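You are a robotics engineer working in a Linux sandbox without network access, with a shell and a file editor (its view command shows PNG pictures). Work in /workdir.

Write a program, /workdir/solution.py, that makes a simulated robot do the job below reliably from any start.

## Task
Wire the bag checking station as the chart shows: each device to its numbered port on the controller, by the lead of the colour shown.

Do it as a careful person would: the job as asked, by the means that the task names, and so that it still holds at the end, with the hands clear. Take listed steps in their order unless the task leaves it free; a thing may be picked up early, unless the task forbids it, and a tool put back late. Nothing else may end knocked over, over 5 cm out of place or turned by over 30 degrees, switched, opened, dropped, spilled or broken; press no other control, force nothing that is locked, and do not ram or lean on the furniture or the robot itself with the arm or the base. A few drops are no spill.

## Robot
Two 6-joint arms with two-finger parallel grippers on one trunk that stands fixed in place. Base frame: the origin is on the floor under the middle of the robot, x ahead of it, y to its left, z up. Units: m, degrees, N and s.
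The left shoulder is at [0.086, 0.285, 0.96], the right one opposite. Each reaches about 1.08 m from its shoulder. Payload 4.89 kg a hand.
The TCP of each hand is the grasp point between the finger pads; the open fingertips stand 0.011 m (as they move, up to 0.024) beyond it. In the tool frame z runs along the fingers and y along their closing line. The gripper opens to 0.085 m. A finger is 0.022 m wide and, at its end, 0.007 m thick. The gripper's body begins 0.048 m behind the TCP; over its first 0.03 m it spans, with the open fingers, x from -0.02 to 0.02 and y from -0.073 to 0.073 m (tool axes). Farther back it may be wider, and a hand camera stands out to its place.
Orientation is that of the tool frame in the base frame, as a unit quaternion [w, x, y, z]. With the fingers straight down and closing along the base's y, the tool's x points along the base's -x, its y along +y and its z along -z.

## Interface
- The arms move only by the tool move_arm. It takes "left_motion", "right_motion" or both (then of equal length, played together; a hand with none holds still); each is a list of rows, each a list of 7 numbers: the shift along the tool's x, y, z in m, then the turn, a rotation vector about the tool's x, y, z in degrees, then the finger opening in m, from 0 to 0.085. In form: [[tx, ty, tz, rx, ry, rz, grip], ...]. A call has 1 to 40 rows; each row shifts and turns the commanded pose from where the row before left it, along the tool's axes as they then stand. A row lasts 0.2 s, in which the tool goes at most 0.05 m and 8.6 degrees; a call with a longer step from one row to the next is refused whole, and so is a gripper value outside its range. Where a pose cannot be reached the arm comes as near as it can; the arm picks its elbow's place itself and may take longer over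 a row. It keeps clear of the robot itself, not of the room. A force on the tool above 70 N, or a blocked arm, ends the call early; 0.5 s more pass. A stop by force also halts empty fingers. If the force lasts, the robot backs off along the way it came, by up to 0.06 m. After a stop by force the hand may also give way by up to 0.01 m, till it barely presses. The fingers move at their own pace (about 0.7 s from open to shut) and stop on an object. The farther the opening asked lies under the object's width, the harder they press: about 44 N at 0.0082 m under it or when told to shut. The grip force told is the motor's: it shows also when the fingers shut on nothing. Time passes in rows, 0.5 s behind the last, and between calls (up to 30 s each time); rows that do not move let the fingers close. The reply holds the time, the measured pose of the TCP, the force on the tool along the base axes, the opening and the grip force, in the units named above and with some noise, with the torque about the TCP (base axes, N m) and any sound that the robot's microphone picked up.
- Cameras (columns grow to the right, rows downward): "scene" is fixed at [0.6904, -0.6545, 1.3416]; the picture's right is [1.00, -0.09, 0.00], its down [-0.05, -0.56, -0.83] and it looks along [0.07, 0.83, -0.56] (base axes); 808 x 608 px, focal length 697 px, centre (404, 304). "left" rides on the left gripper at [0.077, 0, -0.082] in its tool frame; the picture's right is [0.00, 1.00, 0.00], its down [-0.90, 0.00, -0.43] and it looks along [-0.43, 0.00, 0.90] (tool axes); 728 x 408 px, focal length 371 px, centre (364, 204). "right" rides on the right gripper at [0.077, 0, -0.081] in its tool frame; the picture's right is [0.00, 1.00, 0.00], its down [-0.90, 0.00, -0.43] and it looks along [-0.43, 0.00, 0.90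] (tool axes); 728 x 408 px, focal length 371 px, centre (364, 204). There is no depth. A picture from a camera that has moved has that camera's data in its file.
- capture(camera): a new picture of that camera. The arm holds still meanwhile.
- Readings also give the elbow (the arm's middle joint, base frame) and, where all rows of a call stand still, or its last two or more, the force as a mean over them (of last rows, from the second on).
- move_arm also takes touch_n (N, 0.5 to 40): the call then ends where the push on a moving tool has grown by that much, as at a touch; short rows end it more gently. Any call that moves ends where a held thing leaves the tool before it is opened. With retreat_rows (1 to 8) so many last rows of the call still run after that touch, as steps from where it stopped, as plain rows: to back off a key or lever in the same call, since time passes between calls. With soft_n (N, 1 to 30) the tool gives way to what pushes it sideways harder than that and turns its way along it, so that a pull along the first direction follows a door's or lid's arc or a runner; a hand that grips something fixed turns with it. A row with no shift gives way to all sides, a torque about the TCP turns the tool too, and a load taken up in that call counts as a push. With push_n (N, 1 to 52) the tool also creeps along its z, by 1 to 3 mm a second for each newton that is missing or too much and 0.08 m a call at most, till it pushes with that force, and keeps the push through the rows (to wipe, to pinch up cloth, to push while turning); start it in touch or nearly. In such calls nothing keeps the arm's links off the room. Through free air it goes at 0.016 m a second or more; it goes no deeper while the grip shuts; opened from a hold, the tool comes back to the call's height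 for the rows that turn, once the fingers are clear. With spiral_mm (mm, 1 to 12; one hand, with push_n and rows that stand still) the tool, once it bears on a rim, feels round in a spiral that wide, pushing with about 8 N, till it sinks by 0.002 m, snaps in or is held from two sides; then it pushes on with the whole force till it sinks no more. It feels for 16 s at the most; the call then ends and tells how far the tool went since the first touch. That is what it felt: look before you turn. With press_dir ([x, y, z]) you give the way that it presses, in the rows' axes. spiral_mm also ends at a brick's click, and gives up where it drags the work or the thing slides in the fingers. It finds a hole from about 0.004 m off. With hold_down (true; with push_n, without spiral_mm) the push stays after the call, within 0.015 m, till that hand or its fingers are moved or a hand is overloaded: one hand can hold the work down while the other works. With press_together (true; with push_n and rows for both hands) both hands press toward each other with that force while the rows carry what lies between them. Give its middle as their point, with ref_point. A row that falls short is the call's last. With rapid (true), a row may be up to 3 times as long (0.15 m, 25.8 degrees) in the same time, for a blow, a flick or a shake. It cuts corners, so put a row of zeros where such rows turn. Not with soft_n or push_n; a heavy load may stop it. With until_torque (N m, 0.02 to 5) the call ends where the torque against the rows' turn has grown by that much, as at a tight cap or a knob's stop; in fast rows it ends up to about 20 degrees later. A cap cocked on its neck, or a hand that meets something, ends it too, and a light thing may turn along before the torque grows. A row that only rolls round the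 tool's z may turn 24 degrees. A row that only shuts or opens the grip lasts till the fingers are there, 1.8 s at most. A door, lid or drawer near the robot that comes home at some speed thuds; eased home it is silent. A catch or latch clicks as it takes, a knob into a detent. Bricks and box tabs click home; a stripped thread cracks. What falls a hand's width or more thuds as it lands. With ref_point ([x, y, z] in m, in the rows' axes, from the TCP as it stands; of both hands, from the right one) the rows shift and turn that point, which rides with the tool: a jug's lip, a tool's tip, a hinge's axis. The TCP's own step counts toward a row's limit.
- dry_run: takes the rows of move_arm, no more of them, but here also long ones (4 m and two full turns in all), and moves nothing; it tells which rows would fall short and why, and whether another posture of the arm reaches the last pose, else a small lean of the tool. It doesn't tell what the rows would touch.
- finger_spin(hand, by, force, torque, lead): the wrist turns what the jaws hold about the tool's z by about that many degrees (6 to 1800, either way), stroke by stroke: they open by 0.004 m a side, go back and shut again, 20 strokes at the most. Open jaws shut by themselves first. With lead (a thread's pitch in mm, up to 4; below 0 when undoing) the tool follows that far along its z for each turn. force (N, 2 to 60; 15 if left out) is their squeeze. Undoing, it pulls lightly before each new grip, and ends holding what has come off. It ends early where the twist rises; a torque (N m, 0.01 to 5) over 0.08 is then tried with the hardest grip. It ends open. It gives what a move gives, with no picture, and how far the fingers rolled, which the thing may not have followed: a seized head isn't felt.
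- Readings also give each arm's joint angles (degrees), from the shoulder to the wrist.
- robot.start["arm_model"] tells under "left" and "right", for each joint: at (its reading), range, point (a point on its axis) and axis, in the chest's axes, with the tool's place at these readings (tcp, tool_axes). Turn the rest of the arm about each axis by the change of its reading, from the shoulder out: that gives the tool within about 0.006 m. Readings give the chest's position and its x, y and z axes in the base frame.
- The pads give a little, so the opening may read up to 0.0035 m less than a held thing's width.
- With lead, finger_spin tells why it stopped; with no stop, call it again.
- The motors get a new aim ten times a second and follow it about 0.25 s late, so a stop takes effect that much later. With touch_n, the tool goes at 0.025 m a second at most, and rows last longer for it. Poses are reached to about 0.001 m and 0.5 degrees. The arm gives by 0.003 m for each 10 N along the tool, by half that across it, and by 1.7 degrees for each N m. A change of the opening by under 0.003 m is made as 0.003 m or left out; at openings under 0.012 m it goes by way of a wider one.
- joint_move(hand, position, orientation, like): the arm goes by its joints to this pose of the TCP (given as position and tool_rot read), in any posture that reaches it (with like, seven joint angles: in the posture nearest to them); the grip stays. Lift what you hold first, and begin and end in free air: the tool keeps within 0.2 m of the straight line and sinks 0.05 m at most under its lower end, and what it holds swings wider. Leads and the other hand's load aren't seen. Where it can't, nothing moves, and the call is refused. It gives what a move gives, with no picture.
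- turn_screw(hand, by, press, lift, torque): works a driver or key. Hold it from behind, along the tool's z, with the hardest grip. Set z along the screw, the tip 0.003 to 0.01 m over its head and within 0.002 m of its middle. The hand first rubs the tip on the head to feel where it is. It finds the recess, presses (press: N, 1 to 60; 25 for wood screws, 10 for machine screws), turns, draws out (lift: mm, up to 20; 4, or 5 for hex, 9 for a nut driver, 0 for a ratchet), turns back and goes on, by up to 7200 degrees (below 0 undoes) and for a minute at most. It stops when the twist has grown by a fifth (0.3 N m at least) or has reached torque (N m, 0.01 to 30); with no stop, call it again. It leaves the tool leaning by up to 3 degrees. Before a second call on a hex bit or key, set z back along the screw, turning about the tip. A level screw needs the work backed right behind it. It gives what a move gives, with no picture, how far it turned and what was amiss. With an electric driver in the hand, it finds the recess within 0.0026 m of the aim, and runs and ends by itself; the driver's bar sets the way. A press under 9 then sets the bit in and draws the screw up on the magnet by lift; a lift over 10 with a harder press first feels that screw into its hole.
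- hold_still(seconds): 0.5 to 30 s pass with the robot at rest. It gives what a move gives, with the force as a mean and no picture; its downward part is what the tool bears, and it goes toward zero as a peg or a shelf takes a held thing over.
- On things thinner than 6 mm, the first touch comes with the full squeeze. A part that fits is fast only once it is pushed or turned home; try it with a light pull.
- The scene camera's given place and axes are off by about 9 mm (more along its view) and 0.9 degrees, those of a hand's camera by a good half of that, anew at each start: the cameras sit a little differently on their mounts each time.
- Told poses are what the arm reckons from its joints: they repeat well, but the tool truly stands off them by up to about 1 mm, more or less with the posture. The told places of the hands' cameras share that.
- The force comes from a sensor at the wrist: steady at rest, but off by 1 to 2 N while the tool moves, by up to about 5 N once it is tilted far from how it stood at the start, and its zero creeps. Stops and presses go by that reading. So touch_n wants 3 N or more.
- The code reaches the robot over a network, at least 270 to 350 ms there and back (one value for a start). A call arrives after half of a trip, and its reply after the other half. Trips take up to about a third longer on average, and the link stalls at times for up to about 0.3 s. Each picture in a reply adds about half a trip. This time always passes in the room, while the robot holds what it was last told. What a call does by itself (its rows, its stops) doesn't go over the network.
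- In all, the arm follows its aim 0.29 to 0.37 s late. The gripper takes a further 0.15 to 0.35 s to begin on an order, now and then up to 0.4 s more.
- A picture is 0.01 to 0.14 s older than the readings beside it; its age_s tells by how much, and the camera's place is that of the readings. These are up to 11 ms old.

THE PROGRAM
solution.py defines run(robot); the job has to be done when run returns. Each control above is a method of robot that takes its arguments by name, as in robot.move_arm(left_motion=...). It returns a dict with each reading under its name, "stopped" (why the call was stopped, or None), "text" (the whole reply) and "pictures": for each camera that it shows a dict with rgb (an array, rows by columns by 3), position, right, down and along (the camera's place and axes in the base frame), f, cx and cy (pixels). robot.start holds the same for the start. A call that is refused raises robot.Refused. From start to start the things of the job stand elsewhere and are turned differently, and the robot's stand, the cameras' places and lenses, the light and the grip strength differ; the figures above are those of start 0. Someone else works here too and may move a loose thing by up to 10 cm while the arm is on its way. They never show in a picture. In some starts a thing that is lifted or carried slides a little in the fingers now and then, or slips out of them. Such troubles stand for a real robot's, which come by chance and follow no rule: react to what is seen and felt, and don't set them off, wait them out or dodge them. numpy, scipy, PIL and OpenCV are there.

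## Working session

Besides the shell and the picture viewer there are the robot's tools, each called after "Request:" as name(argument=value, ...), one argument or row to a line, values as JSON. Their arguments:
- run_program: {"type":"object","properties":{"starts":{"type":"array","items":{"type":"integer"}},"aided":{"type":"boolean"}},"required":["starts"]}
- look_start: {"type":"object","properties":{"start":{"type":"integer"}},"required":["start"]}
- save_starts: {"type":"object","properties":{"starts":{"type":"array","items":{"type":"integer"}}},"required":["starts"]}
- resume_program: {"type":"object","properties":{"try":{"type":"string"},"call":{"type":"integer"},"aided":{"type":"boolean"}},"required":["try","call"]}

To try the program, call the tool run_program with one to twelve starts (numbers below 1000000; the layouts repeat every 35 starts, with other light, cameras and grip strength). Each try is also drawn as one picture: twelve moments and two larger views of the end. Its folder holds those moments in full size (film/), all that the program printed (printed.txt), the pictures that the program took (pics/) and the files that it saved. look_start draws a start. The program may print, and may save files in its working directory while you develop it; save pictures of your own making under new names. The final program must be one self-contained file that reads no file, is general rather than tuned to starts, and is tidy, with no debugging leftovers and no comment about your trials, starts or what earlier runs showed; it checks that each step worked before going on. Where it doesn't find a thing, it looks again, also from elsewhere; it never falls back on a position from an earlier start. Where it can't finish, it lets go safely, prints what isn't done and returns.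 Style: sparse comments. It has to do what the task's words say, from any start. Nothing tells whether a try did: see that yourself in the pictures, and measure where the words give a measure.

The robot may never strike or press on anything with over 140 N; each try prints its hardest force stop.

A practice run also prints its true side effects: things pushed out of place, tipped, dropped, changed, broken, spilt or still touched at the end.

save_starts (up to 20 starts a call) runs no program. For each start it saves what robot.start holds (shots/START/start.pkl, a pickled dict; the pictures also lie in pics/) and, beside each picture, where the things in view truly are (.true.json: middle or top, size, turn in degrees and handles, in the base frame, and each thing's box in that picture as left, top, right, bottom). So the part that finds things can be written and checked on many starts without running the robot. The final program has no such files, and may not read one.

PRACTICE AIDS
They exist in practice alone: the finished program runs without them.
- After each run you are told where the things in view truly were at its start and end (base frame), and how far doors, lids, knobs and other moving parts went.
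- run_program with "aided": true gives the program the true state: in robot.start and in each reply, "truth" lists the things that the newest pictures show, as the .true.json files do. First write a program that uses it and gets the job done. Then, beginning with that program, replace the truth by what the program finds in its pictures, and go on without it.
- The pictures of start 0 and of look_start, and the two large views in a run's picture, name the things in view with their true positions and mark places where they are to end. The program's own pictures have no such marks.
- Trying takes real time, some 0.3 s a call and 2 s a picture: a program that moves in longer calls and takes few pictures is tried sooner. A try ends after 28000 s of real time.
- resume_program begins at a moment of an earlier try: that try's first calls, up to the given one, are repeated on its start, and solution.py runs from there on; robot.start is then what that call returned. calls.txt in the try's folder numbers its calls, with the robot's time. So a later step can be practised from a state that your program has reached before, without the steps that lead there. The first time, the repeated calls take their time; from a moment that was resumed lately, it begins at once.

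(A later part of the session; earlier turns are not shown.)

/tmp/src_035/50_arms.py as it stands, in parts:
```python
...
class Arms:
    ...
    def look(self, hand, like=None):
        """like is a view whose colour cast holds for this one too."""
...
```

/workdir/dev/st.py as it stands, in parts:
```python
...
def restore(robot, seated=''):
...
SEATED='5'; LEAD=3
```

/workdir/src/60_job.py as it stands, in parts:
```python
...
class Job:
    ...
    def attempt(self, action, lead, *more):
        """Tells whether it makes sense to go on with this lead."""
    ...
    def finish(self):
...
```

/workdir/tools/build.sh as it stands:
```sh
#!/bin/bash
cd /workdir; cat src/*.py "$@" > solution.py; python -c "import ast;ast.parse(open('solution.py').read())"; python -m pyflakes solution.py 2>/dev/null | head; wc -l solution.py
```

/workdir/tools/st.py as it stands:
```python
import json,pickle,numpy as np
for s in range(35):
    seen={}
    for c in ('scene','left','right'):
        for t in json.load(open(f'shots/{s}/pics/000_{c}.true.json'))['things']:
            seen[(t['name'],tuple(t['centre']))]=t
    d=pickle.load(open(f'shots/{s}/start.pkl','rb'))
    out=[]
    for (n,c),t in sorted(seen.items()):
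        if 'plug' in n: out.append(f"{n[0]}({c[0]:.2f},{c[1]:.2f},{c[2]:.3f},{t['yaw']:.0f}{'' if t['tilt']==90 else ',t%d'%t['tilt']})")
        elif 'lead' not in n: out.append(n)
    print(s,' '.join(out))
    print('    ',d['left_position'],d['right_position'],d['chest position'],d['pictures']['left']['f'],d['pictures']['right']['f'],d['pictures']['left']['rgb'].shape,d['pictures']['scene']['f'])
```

Request:
resume_program(
  try="041_start201",
  call=77,
)

```text
start 201: the program ran to its end; ended at 276 s after 60 calls; force stops 0; side effects: none; picture: runs/042_start201/film.png
truly, at the start (base frame, m): blue lead middle [0.665, 0.343, 0.743]; blue plug middle [0.665, 0.206, 0.747], turned -170.0 degrees; blue plug middle [0.713, 0.214, 0.747], turned -170.0 degrees; yellow lead middle [0.712, -0.125, 0.743]; yellow plug middle [0.662, 0.032, 0.747], turned 9.0 degrees; yellow plug middle [0.709, 0.04, 0.747], turned 9.0 degrees; red lead middle [0.774, 0.39, 0.743]; red plug middle [0.764, 0.225, 0.747], turned -175.0 degrees; red plug middle [0.812, 0.229, 0.747], turned -175.0 degrees; green lead middle [0.818, -0.014, 0.743]; green plug middle [0.764, 0.112, 0.747], turned 13.0 degrees; green plug middle [0.811, 0.123, 0.747], turned 13.0 degrees
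truly, at the end (base frame, m): blue lead middle [0.665, 0.343, 0.743]; blue plug middle [0.665, 0.206, 0.747], turned -170.0 degrees; blue plug middle [0.713, 0.214, 0.747], turned -170.0 degrees; yellow lead middle [0.687, -0.13, 0.743]; yellow plug middle [0.661, 0.031, 0.747], turned -2.0 degrees; yellow plug middle [0.709, 0.036, 0.747], turned 2.0 degrees; red lead middle [0.774, 0.39, 0.743]; red plug middle [0.764, 0.225, 0.747], turned -175.0 degrees; red plug middle [0.812, 0.229, 0.747], turned -175.0 degrees; green lead middle [0.749, -0.072, 0.764]; green plug middle [0.872, -0.095, 0.778], turned -90.0 degrees; green plug middle [0.75, 0.083, 0.748], turned 13.0 degrees
green lead: the plug lay on its side
green lead: the arm has no room for its way
green lead: the plug lay on its side
Not done: the blue lead is not home in the controller's port 1
Not done: the blue lead is not home in its device
Not done: the yellow lead is not home in the controller's port 2
Not done: the yellow lead is not home in its device
Not done: the red lead is not home in the controller's port 3
Not done: the red lead is not home in its device
Not done: the green lead is not home in the controller's port 4
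Not done: the green lead is not home in its device
```

```bash
cd /workdir; cut -c1-150 runs/042_start201/trace.txt | grep -v "plan_grasp\|come_d" | head -60
```

```text
  0 STEP green
  6   find_plugs  -> g(0.6745,0.0722,0.7469 h105 p0 r3 f0.78) 
  6 CONNECT right g(0.6745,0.0722,0.7469 h105 p0 r3 f0.78) P(-0.0966,0.7776)
  8   look_again  -> g(0.6744,0.0732,0.7468 h104 p3 r-3 f0.88) 
 10   feel  -> True [0.6768 0.0639 0.7658] F[-1.1, 0.5, -2.9]
 12   grip right 0.0000 -> None (0.0141, 27.9)
 14   grip right 0.0300 -> None (0.03, 0.1)
 14   !! pick the plug lay on its side
 15 STEP green
 21   find_plugs  -> g(0.6711,0.0622,0.7469 h108 p2 r3 f0.77) 
 21   best  -> L(G(0.669,0.070 h-72 t0 w0.025 c28) swing-30 draw0 -> g(0.7461,0.0922,0.7469 h78 p0 r0 f0.00)) 
 23   look_again  -> g(0.6713,0.0608,0.7467 h108 p1 r4 f0.88) 
 25   feel  -> False [0.6684 0.0683 0.7656] F[-0.4, -0.4, -1.2]
 26   grip right 0.0000 -> None (0.0141, 27.7)
 28   grip right 0.0261 -> None (0.0261, 0.1)
 29 STEP green
 35   find_plugs  -> g(0.7466,0.0847,0.7468 h85 p3 r-5 f0.84) 
 35 CONNECT right g(0.7466,0.0847,0.7468 h85 p3 r-5 f0.84) P(-0.0966,0.7776)
 37   look_again  -> g(0.7461,0.0858,0.7467 h84 p4 r-4 f0.84) 
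 39   feel  -> True [0.7452 0.0763 0.7657] F[-1.9, 0.2, -2.8]
 41   grip right 0.0000 -> None (0.0141, 27.9)
 41   !! pick the arm has no room for its way
 42   grip right 0.0261 -> None (0.0261, 0.0)
 43 STEP green
 49   find_plugs  -> g(0.7464,0.0848,0.7468 h84 p3 r-5 f0.86) 
 49 CONNECT right g(0.7464,0.0848,0.7468 h84 p3 r-5 f0.86) P(-0.0966,0.7776)
 51   look_again  -> g(0.7463,0.0858,0.7467 h83 p3 r-4 f0.88) 
 53   feel  -> True [0.7454 0.0766 0.7657] F[-1.2, -0.3, -2.7]
 55   grip right 0.0000 -> None (0.0141, 27.9)
 57   grip right 0.0300 -> None (0.03, 0.0)
 57   !! pick the plug lay on its side
 60 END t 275.6 cpu 3.0
```

```bash
cd /workdir; cat > dev/e20.py <<'E'

def run(robot):
    job = restore(robot, SEATED); lead = job.leads[LEAD]
    pickle.dump((job.arms.mounts, {h: (b.front.point, b.front.heading, b.table) for h, b in job.benches.items()}, [(p.place, p.shape, p.on_controller) for p in job.ports]), open('state.pkl', 'wb'))
    job.leans = cycle((-60,))
    g = job.arms.grip
    def grip(hand, o):
        if o == 0.03: job.arms.look(hand); g(hand, o); job.arms.look(hand)
        else: g(hand, o)
    job.arms.grip = grip
    for _ in range(4):
        if not lead.open_ports or not job.attempt(job.step, lead): break
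    job.finish()
E
python tools/mkst.py 041_start201; echo "SEATED='6'; LEAD=3" >> dev/st.py; tools/build.sh dev/st.py dev/e20.py dev/hook.py; cat dev/st.py | tail -22 | cut -c1-200
```

```text
1919 solution.py

STATE=({'left': [-0.0030001074257248778, 0.0029056545529115214, 0.007492837214353492, 0.004379687393748493, -0.0012423313258056294, 0.00454011841961137], 'right': [5.1211230979898045e-05, 0.0021838125
ARM={'arm_model': {'left': {'at': [-0.96, 4.75, 0.0, 93.95, 98.64, 89.9, -0.91], 'range': [[-170.0, 170.0], [-95.0, 112.0], [0.0, 0.0], [2.0, 164.0], [-66.0, 273.0], [-170.0, 170.0], [-175.0, 175.0]],
_L=Linkage.__init__
Linkage.__init__=lambda s,st,h:_L(s,ARM,h)
def restore(robot, seated=''):
    job = Job(robot); A = job.arms
    M, B, P = STATE
    A.mounts.update({h: np.array(m) for h, m in M.items()}); job.ports += [Port(np.array(p[0]), *p[1:]) for p in P]
    job.benches = {h: Bench(Front(np.array(b[0]), b[1]), b[2], job.ports, job.linkages[h]) for h, b in B.items()}
    p = job.ports
    job.leads = [Lead('blue', 1, [p[2], p[1]], 'left'), Lead('yellow', 2, [p[3], p[7]], 'right'), Lead('red', 3, [p[4], p[0]], 'left'), Lead('green', 4, [p[5], p[6]], 'right')]
    for lead in job.leads:
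        for port in lead.ports:
            if str(p.index(port)) in seated: port.seated = lead.colour; port.used = True
    for h in HANDS: A.openings[h] = 0.0 if A.reading[h + '_gripper_force'] > 10 else min(0.085, A.width(h))
    return job
SEATED='6'; LEAD=3
```

Request:
resume_program(
  try="041_start201",
  call=77,
)

```text
start 201: the program ran to its end; ended at 283 s after 63 calls; force stops 0; side effects: none; picture: runs/043_start201/film.png
truly, at the start (base frame, m): blue lead middle [0.665, 0.343, 0.743]; blue plug middle [0.665, 0.206, 0.747], turned -170.0 degrees; blue plug middle [0.713, 0.214, 0.747], turned -170.0 degrees; yellow lead middle [0.712, -0.125, 0.743]; yellow plug middle [0.662, 0.032, 0.747], turned 9.0 degrees; yellow plug middle [0.709, 0.04, 0.747], turned 9.0 degrees; red lead middle [0.774, 0.39, 0.743]; red plug middle [0.764, 0.225, 0.747], turned -175.0 degrees; red plug middle [0.812, 0.229, 0.747], turned -175.0 degrees; green lead middle [0.818, -0.014, 0.743]; green plug middle [0.764, 0.112, 0.747], turned 13.0 degrees; green plug middle [0.811, 0.123, 0.747], turned 13.0 degrees
truly, at the end (base frame, m): blue lead middle [0.665, 0.343, 0.743]; blue plug middle [0.665, 0.206, 0.747], turned -170.0 degrees; blue plug middle [0.713, 0.214, 0.747], turned -170.0 degrees; yellow lead middle [0.684, -0.133, 0.743]; yellow plug middle [0.654, 0.027, 0.747], turned 1.0 degrees; yellow plug middle [0.706, 0.035, 0.747], turned 1.0 degrees; red lead middle [0.774, 0.39, 0.743]; red plug middle [0.764, 0.225, 0.747], turned -175.0 degrees; red plug middle [0.812, 0.229, 0.747], turned -175.0 degrees; green lead middle [0.744, -0.069, 0.763]; green plug middle [0.872, -0.095, 0.778], turned -90.0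 degrees; green plug middle [0.738, 0.088, 0.748], turned 14.0 degrees
green lead: the plug lay on its side
green lead: the plug lay on its side
green lead: the fingers did not get the plug
Not done: the blue lead is not home in the controller's port 1
Not done: the blue lead is not home in its device
Not done: the yellow lead is not home in the controller's port 2
Not done: the yellow lead is not home in its device
Not done: the red lead is not home in the controller's port 3
Not done: the red lead is not home in its device
Not done: the green lead is not home in the controller's port 4
Not done: the green lead is not home in its device
```

```bash
cd /workdir; cut -c1-150 runs/043_start201/trace.txt | grep -v "plan_grasp\|come_d" | head -60; ls runs/043_start201/pics | head -30
```

```text
  0 STEP green
  6   find_plugs  -> g(0.6744,0.0723,0.7469 h105 p3 r3 f0.79) 
  6 CONNECT right g(0.6744,0.0723,0.7469 h105 p3 r3 f0.79) P(0.0358,0.7763)
  8   look_again  -> g(0.6743,0.0733,0.7467 h105 p4 r-4 f0.89) 
 10   feel  -> True [0.6771 0.0624 0.7699] F[-1.3, -0.1, -4.1]
 12   grip right 0.0000 -> None (0.0141, 27.9)
 15   grip right 0.0300 -> None (0.03, 0.0)
 16   !! pick the plug lay on its side
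 17 STEP green
 23   find_plugs  -> g(0.6805,0.0682,0.7468 h104 p3 r-5 f0.64) 
 23 CONNECT right g(0.6805,0.0682,0.7468 h104 p3 r-5 f0.64) P(0.0358,0.7763)
 25   look_again  -> g(0.6809,0.0699,0.7467 h104 p3 r-5 f0.89) 
 27   feel  -> True [0.6834 0.0613 0.7659] F[-1.5, -0.1, -2.8]
 29   grip right 0.0000 -> None (0.0141, 28.0)
 32   grip right 0.0300 -> None (0.0297, 0.1)
 33   !! pick the plug lay on its side
 34 STEP green
 40   find_plugs  -> g(0.6936,0.0654,0.7468 h98 p2 r-4 f0.64) 
 40   best  -> L(G(0.694,0.065 h-82 t0 w0.025 c14) swing-21 draw0 -> g(0.7536,0.0804,0.7468 h77 p0 r0 f0.00)) 
 42   look_again  -> g(0.6942,0.0643,0.7467 h98 p1 r4 f0.87) 
 44   feel  -> True [0.6942 0.065  0.77  ] F[0.2, 0.0, 0.0]
 45   grip right 0.0000 -> None (0.0192, 27.3)
 45   !! lift the fingers did not get the plug
 46   grip right 0.0312 -> None (0.0309, 0.0)
 47 STEP green
 53   find_plugs  -> g(0.6925,0.0620,0.7468 h96 p1 r-0 f0.67) 
 53   best  -> L(G(0.692,0.068 h96 t15 w0.025 c27) swing-14 draw0 -> g(0.7375,0.0920,0.7468 h82 p0 r0 f0.00)) 
 55   look_again  -> g(0.6925,0.0636,0.7468 h97 p1 r3 f0.81) 
 57   feel  -> False [0.6922 0.0631 0.7678] F[-0.9, -0.3, -2.2]
 58   grip right 0.0000 -> None (0.0141, 27.6)
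 60   grip right 0.0261 -> None (0.0261, 0.0)
 63 END t 282.6 cpu 4.0
101_right.json
101_right.png
103_right.json
103_right.png
106_right.json
106_right.png
108_right.json
108_right.png
115_right.json
115_right.png
118_right.json
118_right.png
121_right.json
121_right.png
124_right.json
124_right.png
126_right.json
126_right.png
128_right.json
128_right.png
135_right.json
135_right.png
138_right.json
138_right.png
141_right.json
141_right.png
143_right.json
143_right.png
146_right.json
146_right.png
```

```bash
cd /workdir && ls src dev tools && wc -l src/*.py && cat src/6*.py
```

```text
dev:
base.py
e1.py
e10.py
e11.py
e12.py
e13.py
e2.py
e20.py
e3.py
e4.py
e5.py
e6.py
e7.py
e8.py
e9.py
hook.py
off.py
st.py

src:
00_head.py
10_view.py
15_colour.py
20_station.py
25_chart.py
30_plug.py
35_table.py
40_plan.py
50_arms.py
60_job.py

tools:
ba0.py
br.sh
build.sh
ed.py
lg.py
lg2.py
load.py
m2.py
mkst.py
mont.py
mp.py
res.sh
show.py
st.py
t_cal.py
t_det.py
t_dim.py
t_fail.py
t_fp.py
t_haul.py
t_held.py
t_ins.py
t_order.py
t_plan.py
t_port.py
t_prof.py
t_room.py
t_sight.py
t_steps.py
t_strip.py
t_top.py
t_wall.py
tr.sh
   53 src/00_head.py
  103 src/10_view.py
   34 src/15_colour.py
  219 src/20_station.py
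   75 src/25_chart.py
  140 src/30_plug.py
  164 src/35_table.py
  429 src/40_plan.py
   89 src/50_arms.py
  513 src/60_job.py
 1819 total

# ---------------------------------------------------------------- the job

@dataclass(eq=False)
class Lead:
    colour: str
    number: int
    ports: list
    hand: str
    tried: list = field(default_factory=list)

    @property
    def shape(self):
        return self.ports[0].shape

    @property
    def open_ports(self):
        return [port for port in self.ports if not port.seated]

    @property
    def span(self):
        return np.linalg.norm(self.ports[0].place - self.ports[1].place)

    def tries(self, kind, place, within=0.01):
        return sum(done == kind and np.linalg.norm((place - there)[:2]) < within for done, there in self.tried)


class Job:
    def __init__(self, robot):
        self.arms = Arms(robot)
        self.linkages = {hand: Linkage(robot.start, hand) for hand in HANDS}
        self.benches, self.seen, self.ports, self.leads = {}, {}, [], []
        self.views = {hand: [] for hand in HANDS}
        self.leans = cycle((0, 45, -45))

    # -------- getting to know the station

    def look_with_both(self, poses):
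        self.arms.go({hand: [pose] for hand, pose in zip(HANDS, poses)}, within=0.02)
        views = [self.arms.look(hand) for hand in HANDS]
        for view in views:
            self.views[view.hand].append(view)
        return views

    def find_front(self):
        points = []
        for ahead, tilt in ((0.73, 30), (0.68, 35), (0.78, 40)):
            pairs = [self.look_with_both([(np.array([ahead, y + shift, 0.96]), tool_axes(0, tilt)) for y in (0.3, -0.04)])
                     for shift in (0.07, -0.03)]
            points += [stereo_points(*pair) for pair in zip(*pairs)]
            with suppress(Trouble):
                return upright_plane(np.vstack(points))
        raise Trouble("the fronts of the boxes were not found")

    def survey_from(self, front, stands):
        for along, gap, height, heading, tilt in stands:
            places = [front.at(front.along(np.array([front.point[0], y, 0])) + along, front.point[2] + height) - gap * front.inward
                      for y in (0.3, -0.04)]
            self.look_with_both([(place, tool_axes(front.heading + heading, tilt)) for place in places])

    def survey(self):
        front = self.find_front()
        self.survey_from(front, [(0, 0.09, 0.13, 0, 0), (0.02, 0.095, 0.08, -30, 25), (0.07, 0.095, 0.055, 0, 30),
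                                 (-0.05, 0.095, 0.055, 0, 30), (-0.02, 0.095, 0.08, 30, 25)])
        for more in ([(-0.12, 0.1, 0.07, 0, 30), (0.12, 0.1, 0.07, 0, 30)], [(-0.1, 0.13, 0.1, 25, 30), (0.1, 0.13, 0.1, -25, 30)], []):
            with suppress(Trouble):
                fronts = {hand: calibrate(self.views[hand], front) for hand in HANDS}
                self.ports = merged([find_ports(self.views[hand], fronts[hand]) for hand in HANDS], front)
            if sorted(port.on_controller for port in self.ports) == [False] * 4 + [True] * 4:
                break
            self.survey_from(front, more)
        else:
            raise Trouble("the eight ports were not all found")
        table = np.median([port.place[2] for port in self.ports]) - 0.038
        self.benches = {hand: Bench(fronts[hand], table, self.ports, self.linkages[hand]) for hand in HANDS}
        self.arms.go({hand: [self.rest(hand)] for hand in HANDS}, within=0.02)
        self.read_wiring()
        for hand in HANDS:
            self.touch_table(hand)

    def rest(self, hand):
        return np.array([0.55, 0.4, 1.02] if hand == "left" else [0.5, -0.43, 1.04]), tool_axes(0, 0)

    def read_wiring(self):
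        bench = self.benches["left"]
        sockets = [port for port in self.ports if port.on_controller]
        devices = [port for port in self.ports if not port.on_controller]
        labels = [[shape for hand in HANDS for shape in device_label(self.views[hand], self.benches[hand].front, port)]
                  for port in devices]
        middle = bench.front.along(np.mean([port.place for port in sockets], 0))
        for along, gap, height, tilt in ((0, 0.01, 0.32, 40), (0.06, 0.0, 0.36, 35), (-0.05, -0.03, 0.33, 33), (0.02, 0.11, 0.28, 52)):
            self.travel("left", (bench.at(middle + along, gap, height), tool_axes(bench.front.heading, tilt)))
            with suppress(Trouble):
                chart = read_chart(self.arms.look("left"))
                match = np.array([[likeness(words, label) * (socket.shape == device.shape) for device, label in zip(devices, labels)]
                                  for (_, words), socket in zip(chart, sockets)])
                rows, columns = linear_sum_assignment(-match)
                if np.sort(match[rows, columns])[1] > 0.6 and match[rows, columns].min() > 0:
                    for row, column in zip(rows, columns):
                        hand = "left" if bench.front.along(devices[column].place) < middle else "right"
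                        self.leads.append(Lead(chart[row][0], row + 1, [sockets[row], devices[column]], hand))
                    return
        raise Trouble("the chart could not be read")

    def touch_table(self, hand):
        bench, views = self.benches[hand], self.overview(hand)
        self.seen[hand] = views
        around = box_corners(np.arange(-0.03, 0.031, 0.004), np.arange(-0.03, 0.031, 0.004), (0.0, 0.01))
        middle = bench.front.along(self.arms.pose(hand)[0])
        spots = [bench.at(middle + along, gap, 0.0) for gap in (0.15, 0.12, 0.18, 0.09, 0.21)
                 for along in sorted(np.arange(-0.2, 0.21, 0.02), key=abs)]
        clutter = Clutter(views, spots[0], margin=0.004)
        self.arms.openings[hand] = 0.016
        probes = (Grasp(spot + 0.015 * UP, 0, 0, 0.016) for spot in sorted(spots, key=lambda spot: clutter.taken(spot + around).sum()))
        for probe in islice((probe for probe in probes if probe.fits(bench, 0.005)), 6):
            with suppress(Trouble):
                self.travel(hand, probe.pose())
                touched = self.arms.feel(hand, -0.03 * UP)
                height = self.arms.pose(hand)[0][2] - fingertip(self.arms.width(hand))
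                self.rise(hand)
                if touched and height < bench.table + 0.007:
                    bench.table = height
                    return
        raise Trouble("the table was not felt")

    # -------- moving about

    def rise(self, hand):
        """Straight back out along the fingers, then up clear of the station."""
        bench, (place, axes) = self.benches[hand], self.arms.pose(hand)
        if place[2] < bench.table + 0.15:
            back = place - (0.05 if place[2] > bench.table else 0.12) * axes[:, 2], axes
            self.arms.go({hand: [back, bench.above(back)]}, within=0.02)

    def travel(self, hand, goal, within=0.006):
        """Takes the empty hand to a pose from above, the other hand out of its way."""
        other = other_than(hand)
        if self.arms.miss(other, self.rest(other)) > 0.03:
            self.rise(other)
            self.arms.go({other: [self.rest(other)]}, within=0.02)
        self.rise(hand)
        bench = self.benches[hand]
        self.guarded(hand, [bench.above(goal), goal] if goal[0][2] < bench.table + 0.15 else [goal], within=within)

    def guarded(self, hand, way, **options):
        if not self.benches[hand].allows(self.arms.path(hand, way, 0.015)[1:], self.arms.openings[hand]):
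            raise Trouble("the arm has no room for its way")
        self.arms.go({hand: way}, **options)

    def overview(self, hand, shift=0.0, out=0.0):
        bench = self.benches[hand]
        first, last = (bench.front.along(self.ports[k].place) for k in (0, -1))
        middle = first + (last - first) * (0.22 if hand == "left" else 0.78)
        inward = 1 if hand == "left" else -1
        self.rise(hand)
        self.arms.openings[hand], views = 0.085, []
        for along, gap, height, tilt in ((0.1, 0.15, 0.19, 9), (0.0, 0.16, 0.33, -8), (0.11, 0.15, 0.2, -20)):
            poses = [(bench.at(middle + (along + shift - back) * inward, gap + out + back / 2, height), tool_axes(bench.front.heading, tilt))
                     for back in (0.0, 0.02, 0.04, 0.07, 0.1)]
            self.travel(hand, next((pose for pose in poses if bench.allows([pose], 0.085, 0.005)), poses[-1]), within=0.03)
            views.append(self.arms.look(hand))
        return [views[1], views[0], views[2]]

    # -------- one plug

    def loose_plugs(self, hand, views, lead):
        bench = self.benches[hand]
        seated = [bench.seat(port, lead.colour) for port in lead.ports if port.seated]
        return find_plugs(views, lead.colour, lead.shape, bench.table, bench.front, seated)

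    def close_look(self, hand, plug, grasp):
        self.arms.openings[hand] = 0.04
        self.travel(hand, grasp.pose(0.045))
        view = self.arms.look(hand)
        return view, look_again(view, plug, self.benches[hand].front)

    def come_down(self, hand, grasp, beyond):
        """Lowers the open fingers along themselves, at most this far beyond the grasp; tells whether they touched."""
        self.arms.openings[hand] = grasp.opening
        self.guarded(hand, [grasp.pose(0.022)], within=0.0018)
        place, axes = self.arms.pose(hand)
        touched = self.arms.feel(hand, ((grasp.pose()[0] - place) @ axes[:, 2] + beyond) * axes[:, 2], step=0.003)
        if self.arms.pose(hand)[0][2] > grasp.pose()[0][2] + 0.005:
            raise Trouble("the fingers came down on something")
        return touched

    def pick(self, hand, views, plug):
        bench = self.benches[hand]
        earlier = plug_parts(plug)[:2]
        plug.pose[2] += bench.table - self.benches[views[0].hand].table
        near, plug = self.close_look(hand, plug, plug_grasp(plug))
        grasp = plan_grasp(bench, [*views, near], plug, 0.002, earlier)
        if grasp is None:
            raise Trouble("there is no room to take the plug")
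        if self.come_down(hand, grasp, 0.005):
            place, axes = self.arms.pose(hand)
            self.arms.go({hand: [(place + 0.001 * UP, axes)]})
        self.arms.grip(hand, 0.0)
        if not self.holds(hand, plug):
            raise Trouble("the fingers did not get the plug")
        if abs(self.arms.width(hand) - plug.model.height) < abs(self.arms.width(hand) - plug.model.width):
            self.tip_over(hand, plug)
            raise Trouble("the plug lay on its side")
        place, axes = self.arms.pose(hand)
        return (plug.place - place) @ axes * [1, 0, 1]

    def tip_over(self, hand, plug):
        """Frees the plug just above the table so that its cord can untwist it; later times it is leaned as well."""
        place, axes = self.arms.pose(hand)
        lean = Rotation.from_rotvec(next(self.leans) * toward(plug.heading), degrees=True).as_matrix()
        self.guarded(hand, [(place + 0.018 * UP, axes), (plug.place + 0.018 * UP + lean @ (place - plug.place), lean @ axes)], touch_n=9)
        self.arms.grip(hand, plug.model.width + 0.014)

    def holds(self, hand, plug):
        return -0.003 < self.arms.width(hand) - plug.model.width < 0.0015

    def carry(self, hand, plug, held, port):
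        bench, (place, axes) = self.benches[hand], self.arms.pose(hand)
        ahead = tool_axes(bench.front.heading, TILT)
        standoff = bench.seat(port, plug.colour).place - bench.front.inward * (plug.model.tip + 0.018) - ahead @ held
        way = [(place + 0.02 * UP, axes),
               (bench.at(bench.front.along(place), max(bench.front.gap(place), 0.1), 0.1), axes),
               (bench.at(bench.front.along(standoff), 0.09, 0.1), ahead), (standoff, ahead)]
        self.guarded(hand, way, within=0.003, touch_n=9)
        if not self.holds(hand, plug):
            raise Trouble("the plug slipped out of the fingers")

    def aim(self, hand, plug, held, port):
        """Sets the held plug level and square before its port; gives its middle and its tip in tool axes."""
        front, view, (place, axes) = self.benches[hand].front, self.arms.look(hand), self.arms.pose(hand)
        seen = fit_held(view, plug, held)
        port.place = sight_port(view, front, port)
        level = turn("z", front.heading) @ turn("y", seen.pose[4]) @ turn("z", -front.heading)
        square = turn("z", wrap(front.heading - heading_of(-axes[:, 0]))) @ level @ axes
        tip = (seen.tip() - place) @ axes
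        self.guarded(hand, [(port.place - 0.004 * front.inward - square @ tip, square)], within=0.002)
        return (seen.place - place) @ axes, tip

    def push(self, hand, strokes, free, rockings=2):
        """Pushes till the plug snaps, easing off any force across its way and rocking it if it binds.

        free is the force with no load."""
        inward = self.benches[hand].front.inward
        rocking = [turn(axis, degrees) for axis, degrees in product("yz", (-3, 6, -3))]
        for stroke, rock in [*((stroke, np.eye(3)) for stroke in strokes), *((0.001, rock) for rock in rocking * rockings)]:
            if "snap" in self.arms.heard:
                return True
            (place, axes), load = self.arms.pose(hand), self.arms.force(hand) - free
            give = np.clip((load - load @ inward * inward) / 6000, -0.001, 0.001)
            goal = (place + stroke * inward * (-load @ inward < 28) + give, rock @ axes)
            self.arms.play({hand: self.arms.rows(hand, [goal], 0.003)}, touch_n=36)
        return "snap" in self.arms.heard

    def insert(self, hand, plug, held, port):
        front = self.benches[hand].front
        for _ in range(3):
            held, tip = self.aim(hand, plug, held, port)
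            free = self.arms.force(hand)
            self.arms.heard.discard("snap")
            on_rim = self.arms.feel(hand, 0.008 * front.inward, force=10, step=0.001)
            place, axes = self.arms.pose(hand)
            rest = plug.model.tip + front.gap(place + axes @ tip)
            if not on_rim and self.push(hand, (rest / 2, rest / 2 + 0.003, 0.003), free, rockings=0):
                return
            self.arms.play({hand: [[0.0] * 7] * 3}, push_n=10, spiral_mm=4, press_dir=(front.inward @ axes).tolist())
            if self.push(hand, [0.003] * 4, free):
                return
            if front.gap(fit_held(self.arms.look(hand), plug, held).tip()) < -0.005:
                return self.press_home(hand, plug, port)
            place, axes = self.arms.pose(hand)
            self.arms.go({hand: [(place + (front.gap(place + axes @ tip) - 0.018) * front.inward, axes)]}, step=0.005, within=0.012)
            if not self.holds(hand, plug):
                raise Trouble("the plug slipped out of the fingers")
        raise Trouble("the plug did not find its port")

    def behind(self, hand, plug, port):
        """A hold on the boot of a plug that stands in its port."""
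        front = self.benches[hand].front
        point = front.at(front.along(port.place), port.place[2] - 0.004) - (plug.model.length + 0.021) * front.inward
        return Grasp(point, front.heading, TILT, plug.model.width + 0.01)

    def press_home(self, hand, plug, port):
        """Pushes a plug from behind its body, where it cannot slide in the fingers."""
        behind = self.behind(hand, plug, port)
        self.arms.grip(hand, behind.opening)
        self.arms.go({hand: [behind.pose()]}, within=0.002, step=0.01)
        self.arms.grip(hand, 0.0)
        if not 0.002 < self.arms.width(hand) < 0.009:
            raise Trouble("the plug did not stay in its port")
        self.arms.heard.discard("snap")
        self.push(hand, (0.005, *[0.003] * 5), self.arms.force(hand))

    def let_go(self, hand):
        """Sets down whatever the hand holds and comes away."""
        if self.arms.openings[hand] == 0 and self.arms.width(hand) > 0.0008 and hand in self.benches:
            bench, (place, axes) = self.benches[hand], self.arms.pose(hand)
            if place[2] > bench.table + 0.035:
                out = bench.at(bench.front.along(place), np.clip(bench.front.gap(place), 0.11, 0.22), place[2] - bench.table)
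                with suppress(Trouble):
                    self.arms.go({hand: [(out, axes)]}, touch_n=9)
                self.arms.feel(hand, (bench.table + 0.029 - place[2]) * UP, step=0.005)
        self.release(hand)

    def release(self, hand):
        if self.arms.openings[hand] == 0:
            self.arms.grip(hand, self.arms.width(hand) + 0.012)
        self.rise(hand)

    def drag(self, lead, drag):
        """Draws a plug into the open by its cord."""
        hand, pinch = lead.hand, drag.pinches[0]
        lead.tried.append(("drag", drag.site.place))
        self.arms.openings[hand] = 0.04
        self.travel(hand, pinch.pose(0.04))
        offset = cord_offset(self.arms.look(hand), lead.colour, pinch, self.benches[hand].table)
        self.come_down(hand, replace(pinch, point=pinch.point + offset), 0.005)
        self.arms.grip(hand, 0.0)
        if not 0.0008 < self.arms.width(hand) < 0.0055:
            raise Trouble("the fingers did not get the cord")
        self.guarded(hand, drag.way(self.arms.pose(hand)), within=0.02, touch_n=5.5)
        self.release(hand)

    def lift(self, lead, lift):
        """Lays a plug in the open."""
        hand, hold = lead.hand, lift.pinches[0]
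        lead.tried.append(("lift", lift.plug.place))
        _, plug = self.close_look(hand, lift.plug, hold)
        self.come_down(hand, replace(hold, point=hold.point + (plug.place - lift.plug.place) * [1, 1, 0]), 0.0)
        self.arms.grip(hand, 0.0)
        if not -0.005 < self.arms.width(hand) - plug.model.width < 0.003:
            raise Trouble("the fingers did not get the plug")
        self.guarded(hand, lift.way(self.arms.pose(hand)), within=0.02, touch_n=5.5)
        self.release(hand)

    def haul(self, lead, views, rim):
        """Brings a plug that hangs over the table's edge back onto it."""
        hand, bench, looks = lead.hand, self.benches[lead.hand], []
        for aside, out, height, tilt in ((-0.08, 0.15, 0.12, 20), (0.08, 0.15, 0.12, 20), (0.0, 0.17, 0.02, 35)):
            pose = bench.at(bench.front.along(rim) + aside, TABLE_DEPTH + out, height), tool_axes(bench.front.heading, tilt)
            if looks:
                self.guarded(hand, [pose], within=0.02)
            else:
                self.travel(hand, pose, within=0.02)
            looks.append(self.arms.look(hand, like=views[0]))
        pinch = hanging_pinch(looks, lead.colour, rim)
        way = haul_way(bench, views, lead, pinch)
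        self.arms.openings[hand] = pinch.opening
        self.guarded(hand, [pinch.pose(0.05)])
        self.arms.feel(hand, pinch.pose()[0] - self.arms.pose(hand)[0], force=5, step=0.005)
        self.arms.grip(hand, 0.0)
        if not 0.0008 < self.arms.width(hand) < 0.018:
            raise Trouble("the fingers did not get the hanging cord")
        self.guarded(hand, way, within=0.02, touch_n=9)
        self.release(hand)

    def port_for(self, lead, plug, plugs):
        """The open port that leaves the lead uncrossed, and how far it takes the plug from its twin."""
        ports = sorted(lead.open_ports, key=self.ports.index)
        twin = next((other for other in plugs if other is not plug), None)
        if twin is None:
            return ports[0], 0.0
        side = np.sign((twin.place - plug.place) @ (toward(plug.heading + 90) + toward(twin.heading + 90)))
        port = ports[-1] if side > 0 else ports[0]
        return port, side * (port.place - twin.place) @ self.benches[lead.hand].front.rightward

    def search(self, lead):
        """The lead's loose plugs: one about to go over the table's edge first, else the one nearest to the boxes."""
        bench = self.benches[lead.hand]
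        for shift, out in ((0.0, 0.0), (0.09, 0.04), (-0.05, 0.08)):
            views = self.overview(lead.hand, shift, out)
            plugs = self.loose_plugs(lead.hand, views, lead)
            if plugs or overhang(bench, views, lead.colour) is not None:
                return views, sorted(plugs, key=lambda plug: (not bench.at_edge(plug), bench.front.gap(plug.place)))
        raise DeadEnd("no loose plug was seen")

    def hands_for(self, lead, port):
        return [hand for hand in (lead.hand, other_than(lead.hand)) if self.benches[hand].serves(port)]

    def taker(self, lead, views, plug, port):
        """The hand that can take the plug as it lies and bring it to the port."""
        hands = self.hands_for(lead, port) if lead.tries("pick", plug.place) < 2 else []
        return next((hand for hand in hands if plan_grasp(self.benches[hand], views, plug, 0.006)), None)

    def connect(self, hand, views, plug, port):
        held = self.pick(hand, views, plug)
        self.carry(hand, plug, held, port)
        port.used = True
        self.insert(hand, plug, held, port)
        port.seated = plug.colour
        self.release(hand)

    def step(self, lead):
        """Looks at a lead and does the next thing for it; a plug near the boxes is drawn out before its twin is fixed."""
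        bench, (views, plugs), ready = self.benches[lead.hand], self.search(lead), []
        if not plugs:
            return self.haul(lead, views, overhang(bench, views, lead.colour))
        for plug in plugs:
            port, parting = self.port_for(lead, plug, plugs)
            hand = self.taker(lead, views, plug, port)
            if hand:
                ready.append(((bench.at_edge(plug), parting), hand, plug, port))
            elif not ready:
                takers = [self.benches[hand] for hand in self.hands_for(lead, port)]
                for reading in (plug, plug.turned_round()):
                    remedy = Remedies(bench, views, lead, reading).best(takers)
                    if remedy:
                        return (self.lift if isinstance(remedy, Lift) else self.drag)(lead, remedy)
        if not ready:
            raise DeadEnd("no way to take a plug was found")
        _, hand, plug, port = max(ready, key=lambda option: option[0])
        lead.tried.append(("pick", plug.place))
        self.connect(hand, views, plug, port)

    # -------- all of them

    def stands_out(self, hand, seat):
        """How far a plug stands out of its port; None where it is not there."""
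        bench, self.arms.openings[hand] = self.benches[hand], 0.085
        for aside, gap, tilt in ((0.0, 0.06, 10), (0.04, 0.05, 0), (-0.04, 0.08, 20)):
            pose = bench.at(bench.front.along(seat.place) + aside, gap, 0.15), tool_axes(bench.front.heading, tilt)
            if aside == 0 or bench.allows([pose], 0.085, 0.005):
                self.travel(hand, pose, within=0.02)
                found = plug_in_port(self.arms.look(hand), seat)
                if found.fit > 0.6:
                    return bench.front.gap(found.place) - bench.front.gap(seat.place)
        return None

    def review(self, lead, port):
        """Looks whether the plug is right home, and presses it there if it stands out."""
        hand, port.home = self.hands_for(lead, port)[0], False
        seat = self.benches[hand].seat(port, lead.colour)
        for presses_left in (2, 1, 0):
            out = self.stands_out(hand, seat)
            port.seated, port.home = ("", False) if out is None else (lead.colour, out < 0.0013)
            if port.home or not port.seated or not presses_left:
                return
            behind = self.behind(hand, seat, port)
            self.arms.openings[hand] = behind.opening
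            self.travel(hand, behind.pose(0.04))
            self.press_home(hand, seat, port)
            self.release(hand)

    def order(self):
        """The leads in the order in which a wired cord is least in the way of those that follow."""
        holds, cramped, stuck = {}, {}, {}
        for lead in self.leads:
            bench, views = self.benches[lead.hand], self.seen[lead.hand]
            holds[lead] = {plug: plug_holds(bench, views, plug) for plug in self.loose_plugs(lead.hand, views, lead)}
            cramped[lead] = not all(holds[lead].values())
            stuck[lead] = not all(ways or Remedies(bench, views, lead, plug).best([bench]) for plug, ways in holds[lead].items())

        @cache
        def hindrance(first, later):
            bench = self.benches[later.hand]
            wired = replace(bench, ports=[replace(port, seated=first.colour * (port in first.ports)) for port in self.ports])
            ends = [bench.front.along(port.place) for port in first.ports]
            cord = cKDTree([bench.at(np.interp(gap, (0.07, 0.22), (end, np.mean(ends))), gap, 0.0)
                            for end, gap in product(ends, np.arange(0, 0.225, 0.005))])
            cost = (first.hand == later.hand) * (0.7 * cramped[later] + 2 * stuck[first] + 0.3 * (first.span < later.span))
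            for plug, ways in holds[later].items():
                cost += np.clip(2 - cord.query(plug.place)[0] / 0.02, 0, 1) * (1.0 if bench.front.gap(plug.place) < 0.13 else 0.2)
                cost += 3 * (bool(ways) and not any(hold.fits(wired, 0.003) for hold in ways))
            return cost

        return min(permutations(self.leads), key=lambda order: sum(hindrance(*pair) for pair in combinations(order, 2)))

    def wire(self):
        order = self.order()
        for _ in range(5):
            for lead in order:
                for _ in range(8):
                    if not lead.open_ports or "pop" in self.arms.heard or not self.attempt(self.step, lead):
                        break
            self.arms.heard.clear()
            for port, lead in product(self.ports, order):
                if port.used and port in lead.ports:
                    self.attempt(self.review, lead, port)
            if all(port.home for port in self.ports):
                return

    def attempt(self, action, lead, *more):
        """Tells whether it makes sense to go on with this lead."""
        try:
            action(lead, *more)
        except FAILURES as trouble:
            print(f"{lead.colour} lead: {trouble}")
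            for hand in HANDS:
                with suppress(Trouble):
                    self.let_go(hand)
            return not isinstance(trouble, DeadEnd)
        return True

    def finish(self):
        for hand in self.benches:
            with suppress(Trouble):
                self.let_go(hand)
                self.arms.go({hand: [self.rest(hand)]}, within=0.03)
        if not self.leads:
            print("Not done: no lead is wired")
        for lead in self.leads:
            for port, name in zip(lead.ports, (f"the controller's port {lead.number}", "its device")):
                if not port.home:
                    print(f"Not done: the {lead.colour} lead is not home in {name}")


def run(robot):
    job = Job(robot)
    try:
        job.survey()
        job.wire()
    except FAILURES as trouble:
        print(f"Stopped: {trouble}")
    job.finish()
```

```bash
cd /workdir && cat tools/show.py tools/res.sh dev/e20.py dev/hook.py; ls; ls tries 2>/dev/null | tail -20
```

```text
exec(open('/workdir/tools/load.py').read())
ims=[]
for a in sys.argv[1:]:
    run,ks=a.split(':');R=Run(run).setup()
    for k in ks.split(','):
        v=R.before(int(k),1)[0];ims.append(label(v.rgb,f'{run[-2:]}:{v.n}'))
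mont(ims,2,'/workdir/view/a.png')
#!/bin/bash
# res.sh RUN seated lead
cd /workdir; python tools/mkst.py $1; echo "SEATED='$2'; LEAD=$3" >> dev/st.py; tools/build.sh dev/st.py dev/e13.py dev/hook.py

def run(robot):
    job = restore(robot, SEATED); lead = job.leads[LEAD]
    pickle.dump((job.arms.mounts, {h: (b.front.point, b.front.heading, b.table) for h, b in job.benches.items()}, [(p.place, p.shape, p.on_controller) for p in job.ports]), open('state.pkl', 'wb'))
    job.leans = cycle((-60,))
    g = job.arms.grip
    def grip(hand, o):
        if o == 0.03: job.arms.look(hand); g(hand, o); job.arms.look(hand)
        else: g(hand, o)
    job.arms.grip = grip
    for _ in range(4):
        if not lead.open_ports or not job.attempt(job.step, lead): break
    job.finish()


# ---------------- development logging
import pickle, time as _time
class _Rec:
    def __init__(s, robot): s.r = robot; s.start = robot.start; s.Refused = robot.Refused; s.log = [('start', {}, s.strip(robot.start))]; s.n = 0
    def strip(s, r):
        r = dict(r)
        if r.get('pictures'): r['pictures'] = {c: {k: v for k, v in p.items() if k != 'rgb'} for c, p in r['pictures'].items()}
        return r
    def __getattr__(s, name):
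        def call(**kw):
            r = getattr(s.r, name)(**kw); s.log.append((name, kw, s.strip(r))); _N[0] = len(s.log) - 1; _LAST[0] = r
            return r
        return call
_N = [0]; _LAST = [None]; _OUT = []
def _f(x):
    if isinstance(x, Plug): return f"{x.colour[0]}({x.pose[0]:.4f},{x.pose[1]:.4f},{x.pose[2]:.4f} h{x.pose[3]:.0f} p{x.pose[4]:.0f} r{x.pose[5]:.0f} f{x.fit:.2f})"
    if isinstance(x, Grasp): return f"G({x.point[0]:.3f},{x.point[1]:.3f} h{x.heading:.0f} t{x.tilt:.0f} w{x.opening:.3f} c{x.crowding:.0f})"
    if isinstance(x, Drag): return f"D(s{x.site.length:.3f} {_f(x.pinches[0])} swing{x.swing:.0f} draw{x.draw} -> {_f(x.landed())})"
    if isinstance(x, Lift): return f"L({_f(x.pinches[0])} swing{x.swing:.0f} draw0 -> {_f(x.landed())})"
    if isinstance(x, Port): return f"P({x.place[1]:.4f},{x.place[2]:.4f})"
    if isinstance(x, Lead): return x.colour
    if isinstance(x, (View, Bench, Front, Job, Arms, Remedies)): return ''
    if isinstance(x, np.ndarray): return str(np.round(x, 4).tolist()) if x.size < 5 else f'[{len(x)}]'
    if isinstance(x, (list, tuple)): return ' '.join(filter(None, map(_f, x[:4])))
    if isinstance(x, float): return f'{x:.4f}'
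    return str(x)
def _say(*a): _OUT.append(f'{_N[0]:3d} ' + ' '.join(map(str, a)))
def _spy(owner, name, args=False, result=True, pre=False, post=None):
    get = owner.get if isinstance(owner, dict) else lambda n: getattr(owner, n, None)
    f = get(name)
    if f is None: return
    def g(*a, **k):
        if pre: _say(name.upper(), _f([x for x in a if _f(x)]))
        try: r = f(*a, **k)
        except Exception as e:
            if not getattr(e, 'said', 0): _say('  !!', name, e if isinstance(e, Trouble) else __import__('traceback').format_exc()); e.said = 1
            raise
        if result: _say(' ', name, _f(a) if args else '', '->', _f(r), post(*a) if post else '')
        return r
    owner.__setitem__(name, g) if isinstance(owner, dict) else setattr(owner, name, g)
_G = globals()
for _n in ('find_plugs', 'plan_grasp', 'look_again', 'fit_held', 'sight_port', 'cord_offset', 'overhang', 'hanging_pinch'): _spy(_G, _n)
for _n in ('step', 'connect', 'press_home'): _spy(Job, _n, result=False, pre=True)
_spy(Remedies, 'best'); _spy(Job, 'order')
for _n in ('haul', 'lift', 'drag', 'pick', 'carry', 'insert'): _spy(Job, _n, result=False)
_spy(Job, 'review', result=False); _spy(Job, 'stands_out', args=True); _spy(_G, 'plug_in_port')
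_spy(Job, 'come_down'); _spy(Job, 'touch_table', post=lambda s, h: s.benches[h].table)
_spy(Arms, 'grip', args=True, post=lambda s, h, o: (s.width(h), s.reading[h + '_gripper_force']))
_spy(Arms, 'feel', post=lambda s, h, *a: f"{s.pose(h)[0]} F{s.reading[h + '_wrist_force']}")
_play = Arms.play
def _p(s, m, **o):
    r = _play(s, m, **o); h = list(m)[0]
    if 'push_n' in o or s.reading.get('heard') or o.get('touch_n') == 36 or (r and o.get('touch_n', 99) > 5): _say('  play', 'spiral' if 'push_n' in o else o.get('touch_n'), s.pose(h)[0], s.reading[h + '_wrist_force'], s.reading.get('heard'), (s.reading['stopped'] or '')[26:90])
    return r
Arms.play = _p
_wire = Job.wire
def _w(j):
    pickle.dump((j.arms.mounts, {h: (b.front.point, b.front.heading, b.table) for h, b in j.benches.items()}, [(p.place, p.shape, p.on_controller) for p in j.ports]), open('state.pkl', 'wb'))
    _say('LEADS', [(int(l.number), l.colour, _f(l.ports)) for l in j.leads]); _wire(j)
Job.wire = _w
_run = run
def run(robot):
    rec = _Rec(robot)
    try: _run(rec)
    finally:
        _say('END t', _LAST[0].get('t'), 'cpu', round(_time.process_time(), 1))
        pickle.dump(rec.log, open('log.pkl', 'wb')); open('trace.txt', 'w').write('\n'.join(_OUT) + '\n')
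dev
pics
runs
shots
solution.py
src
start0
tools
view
```

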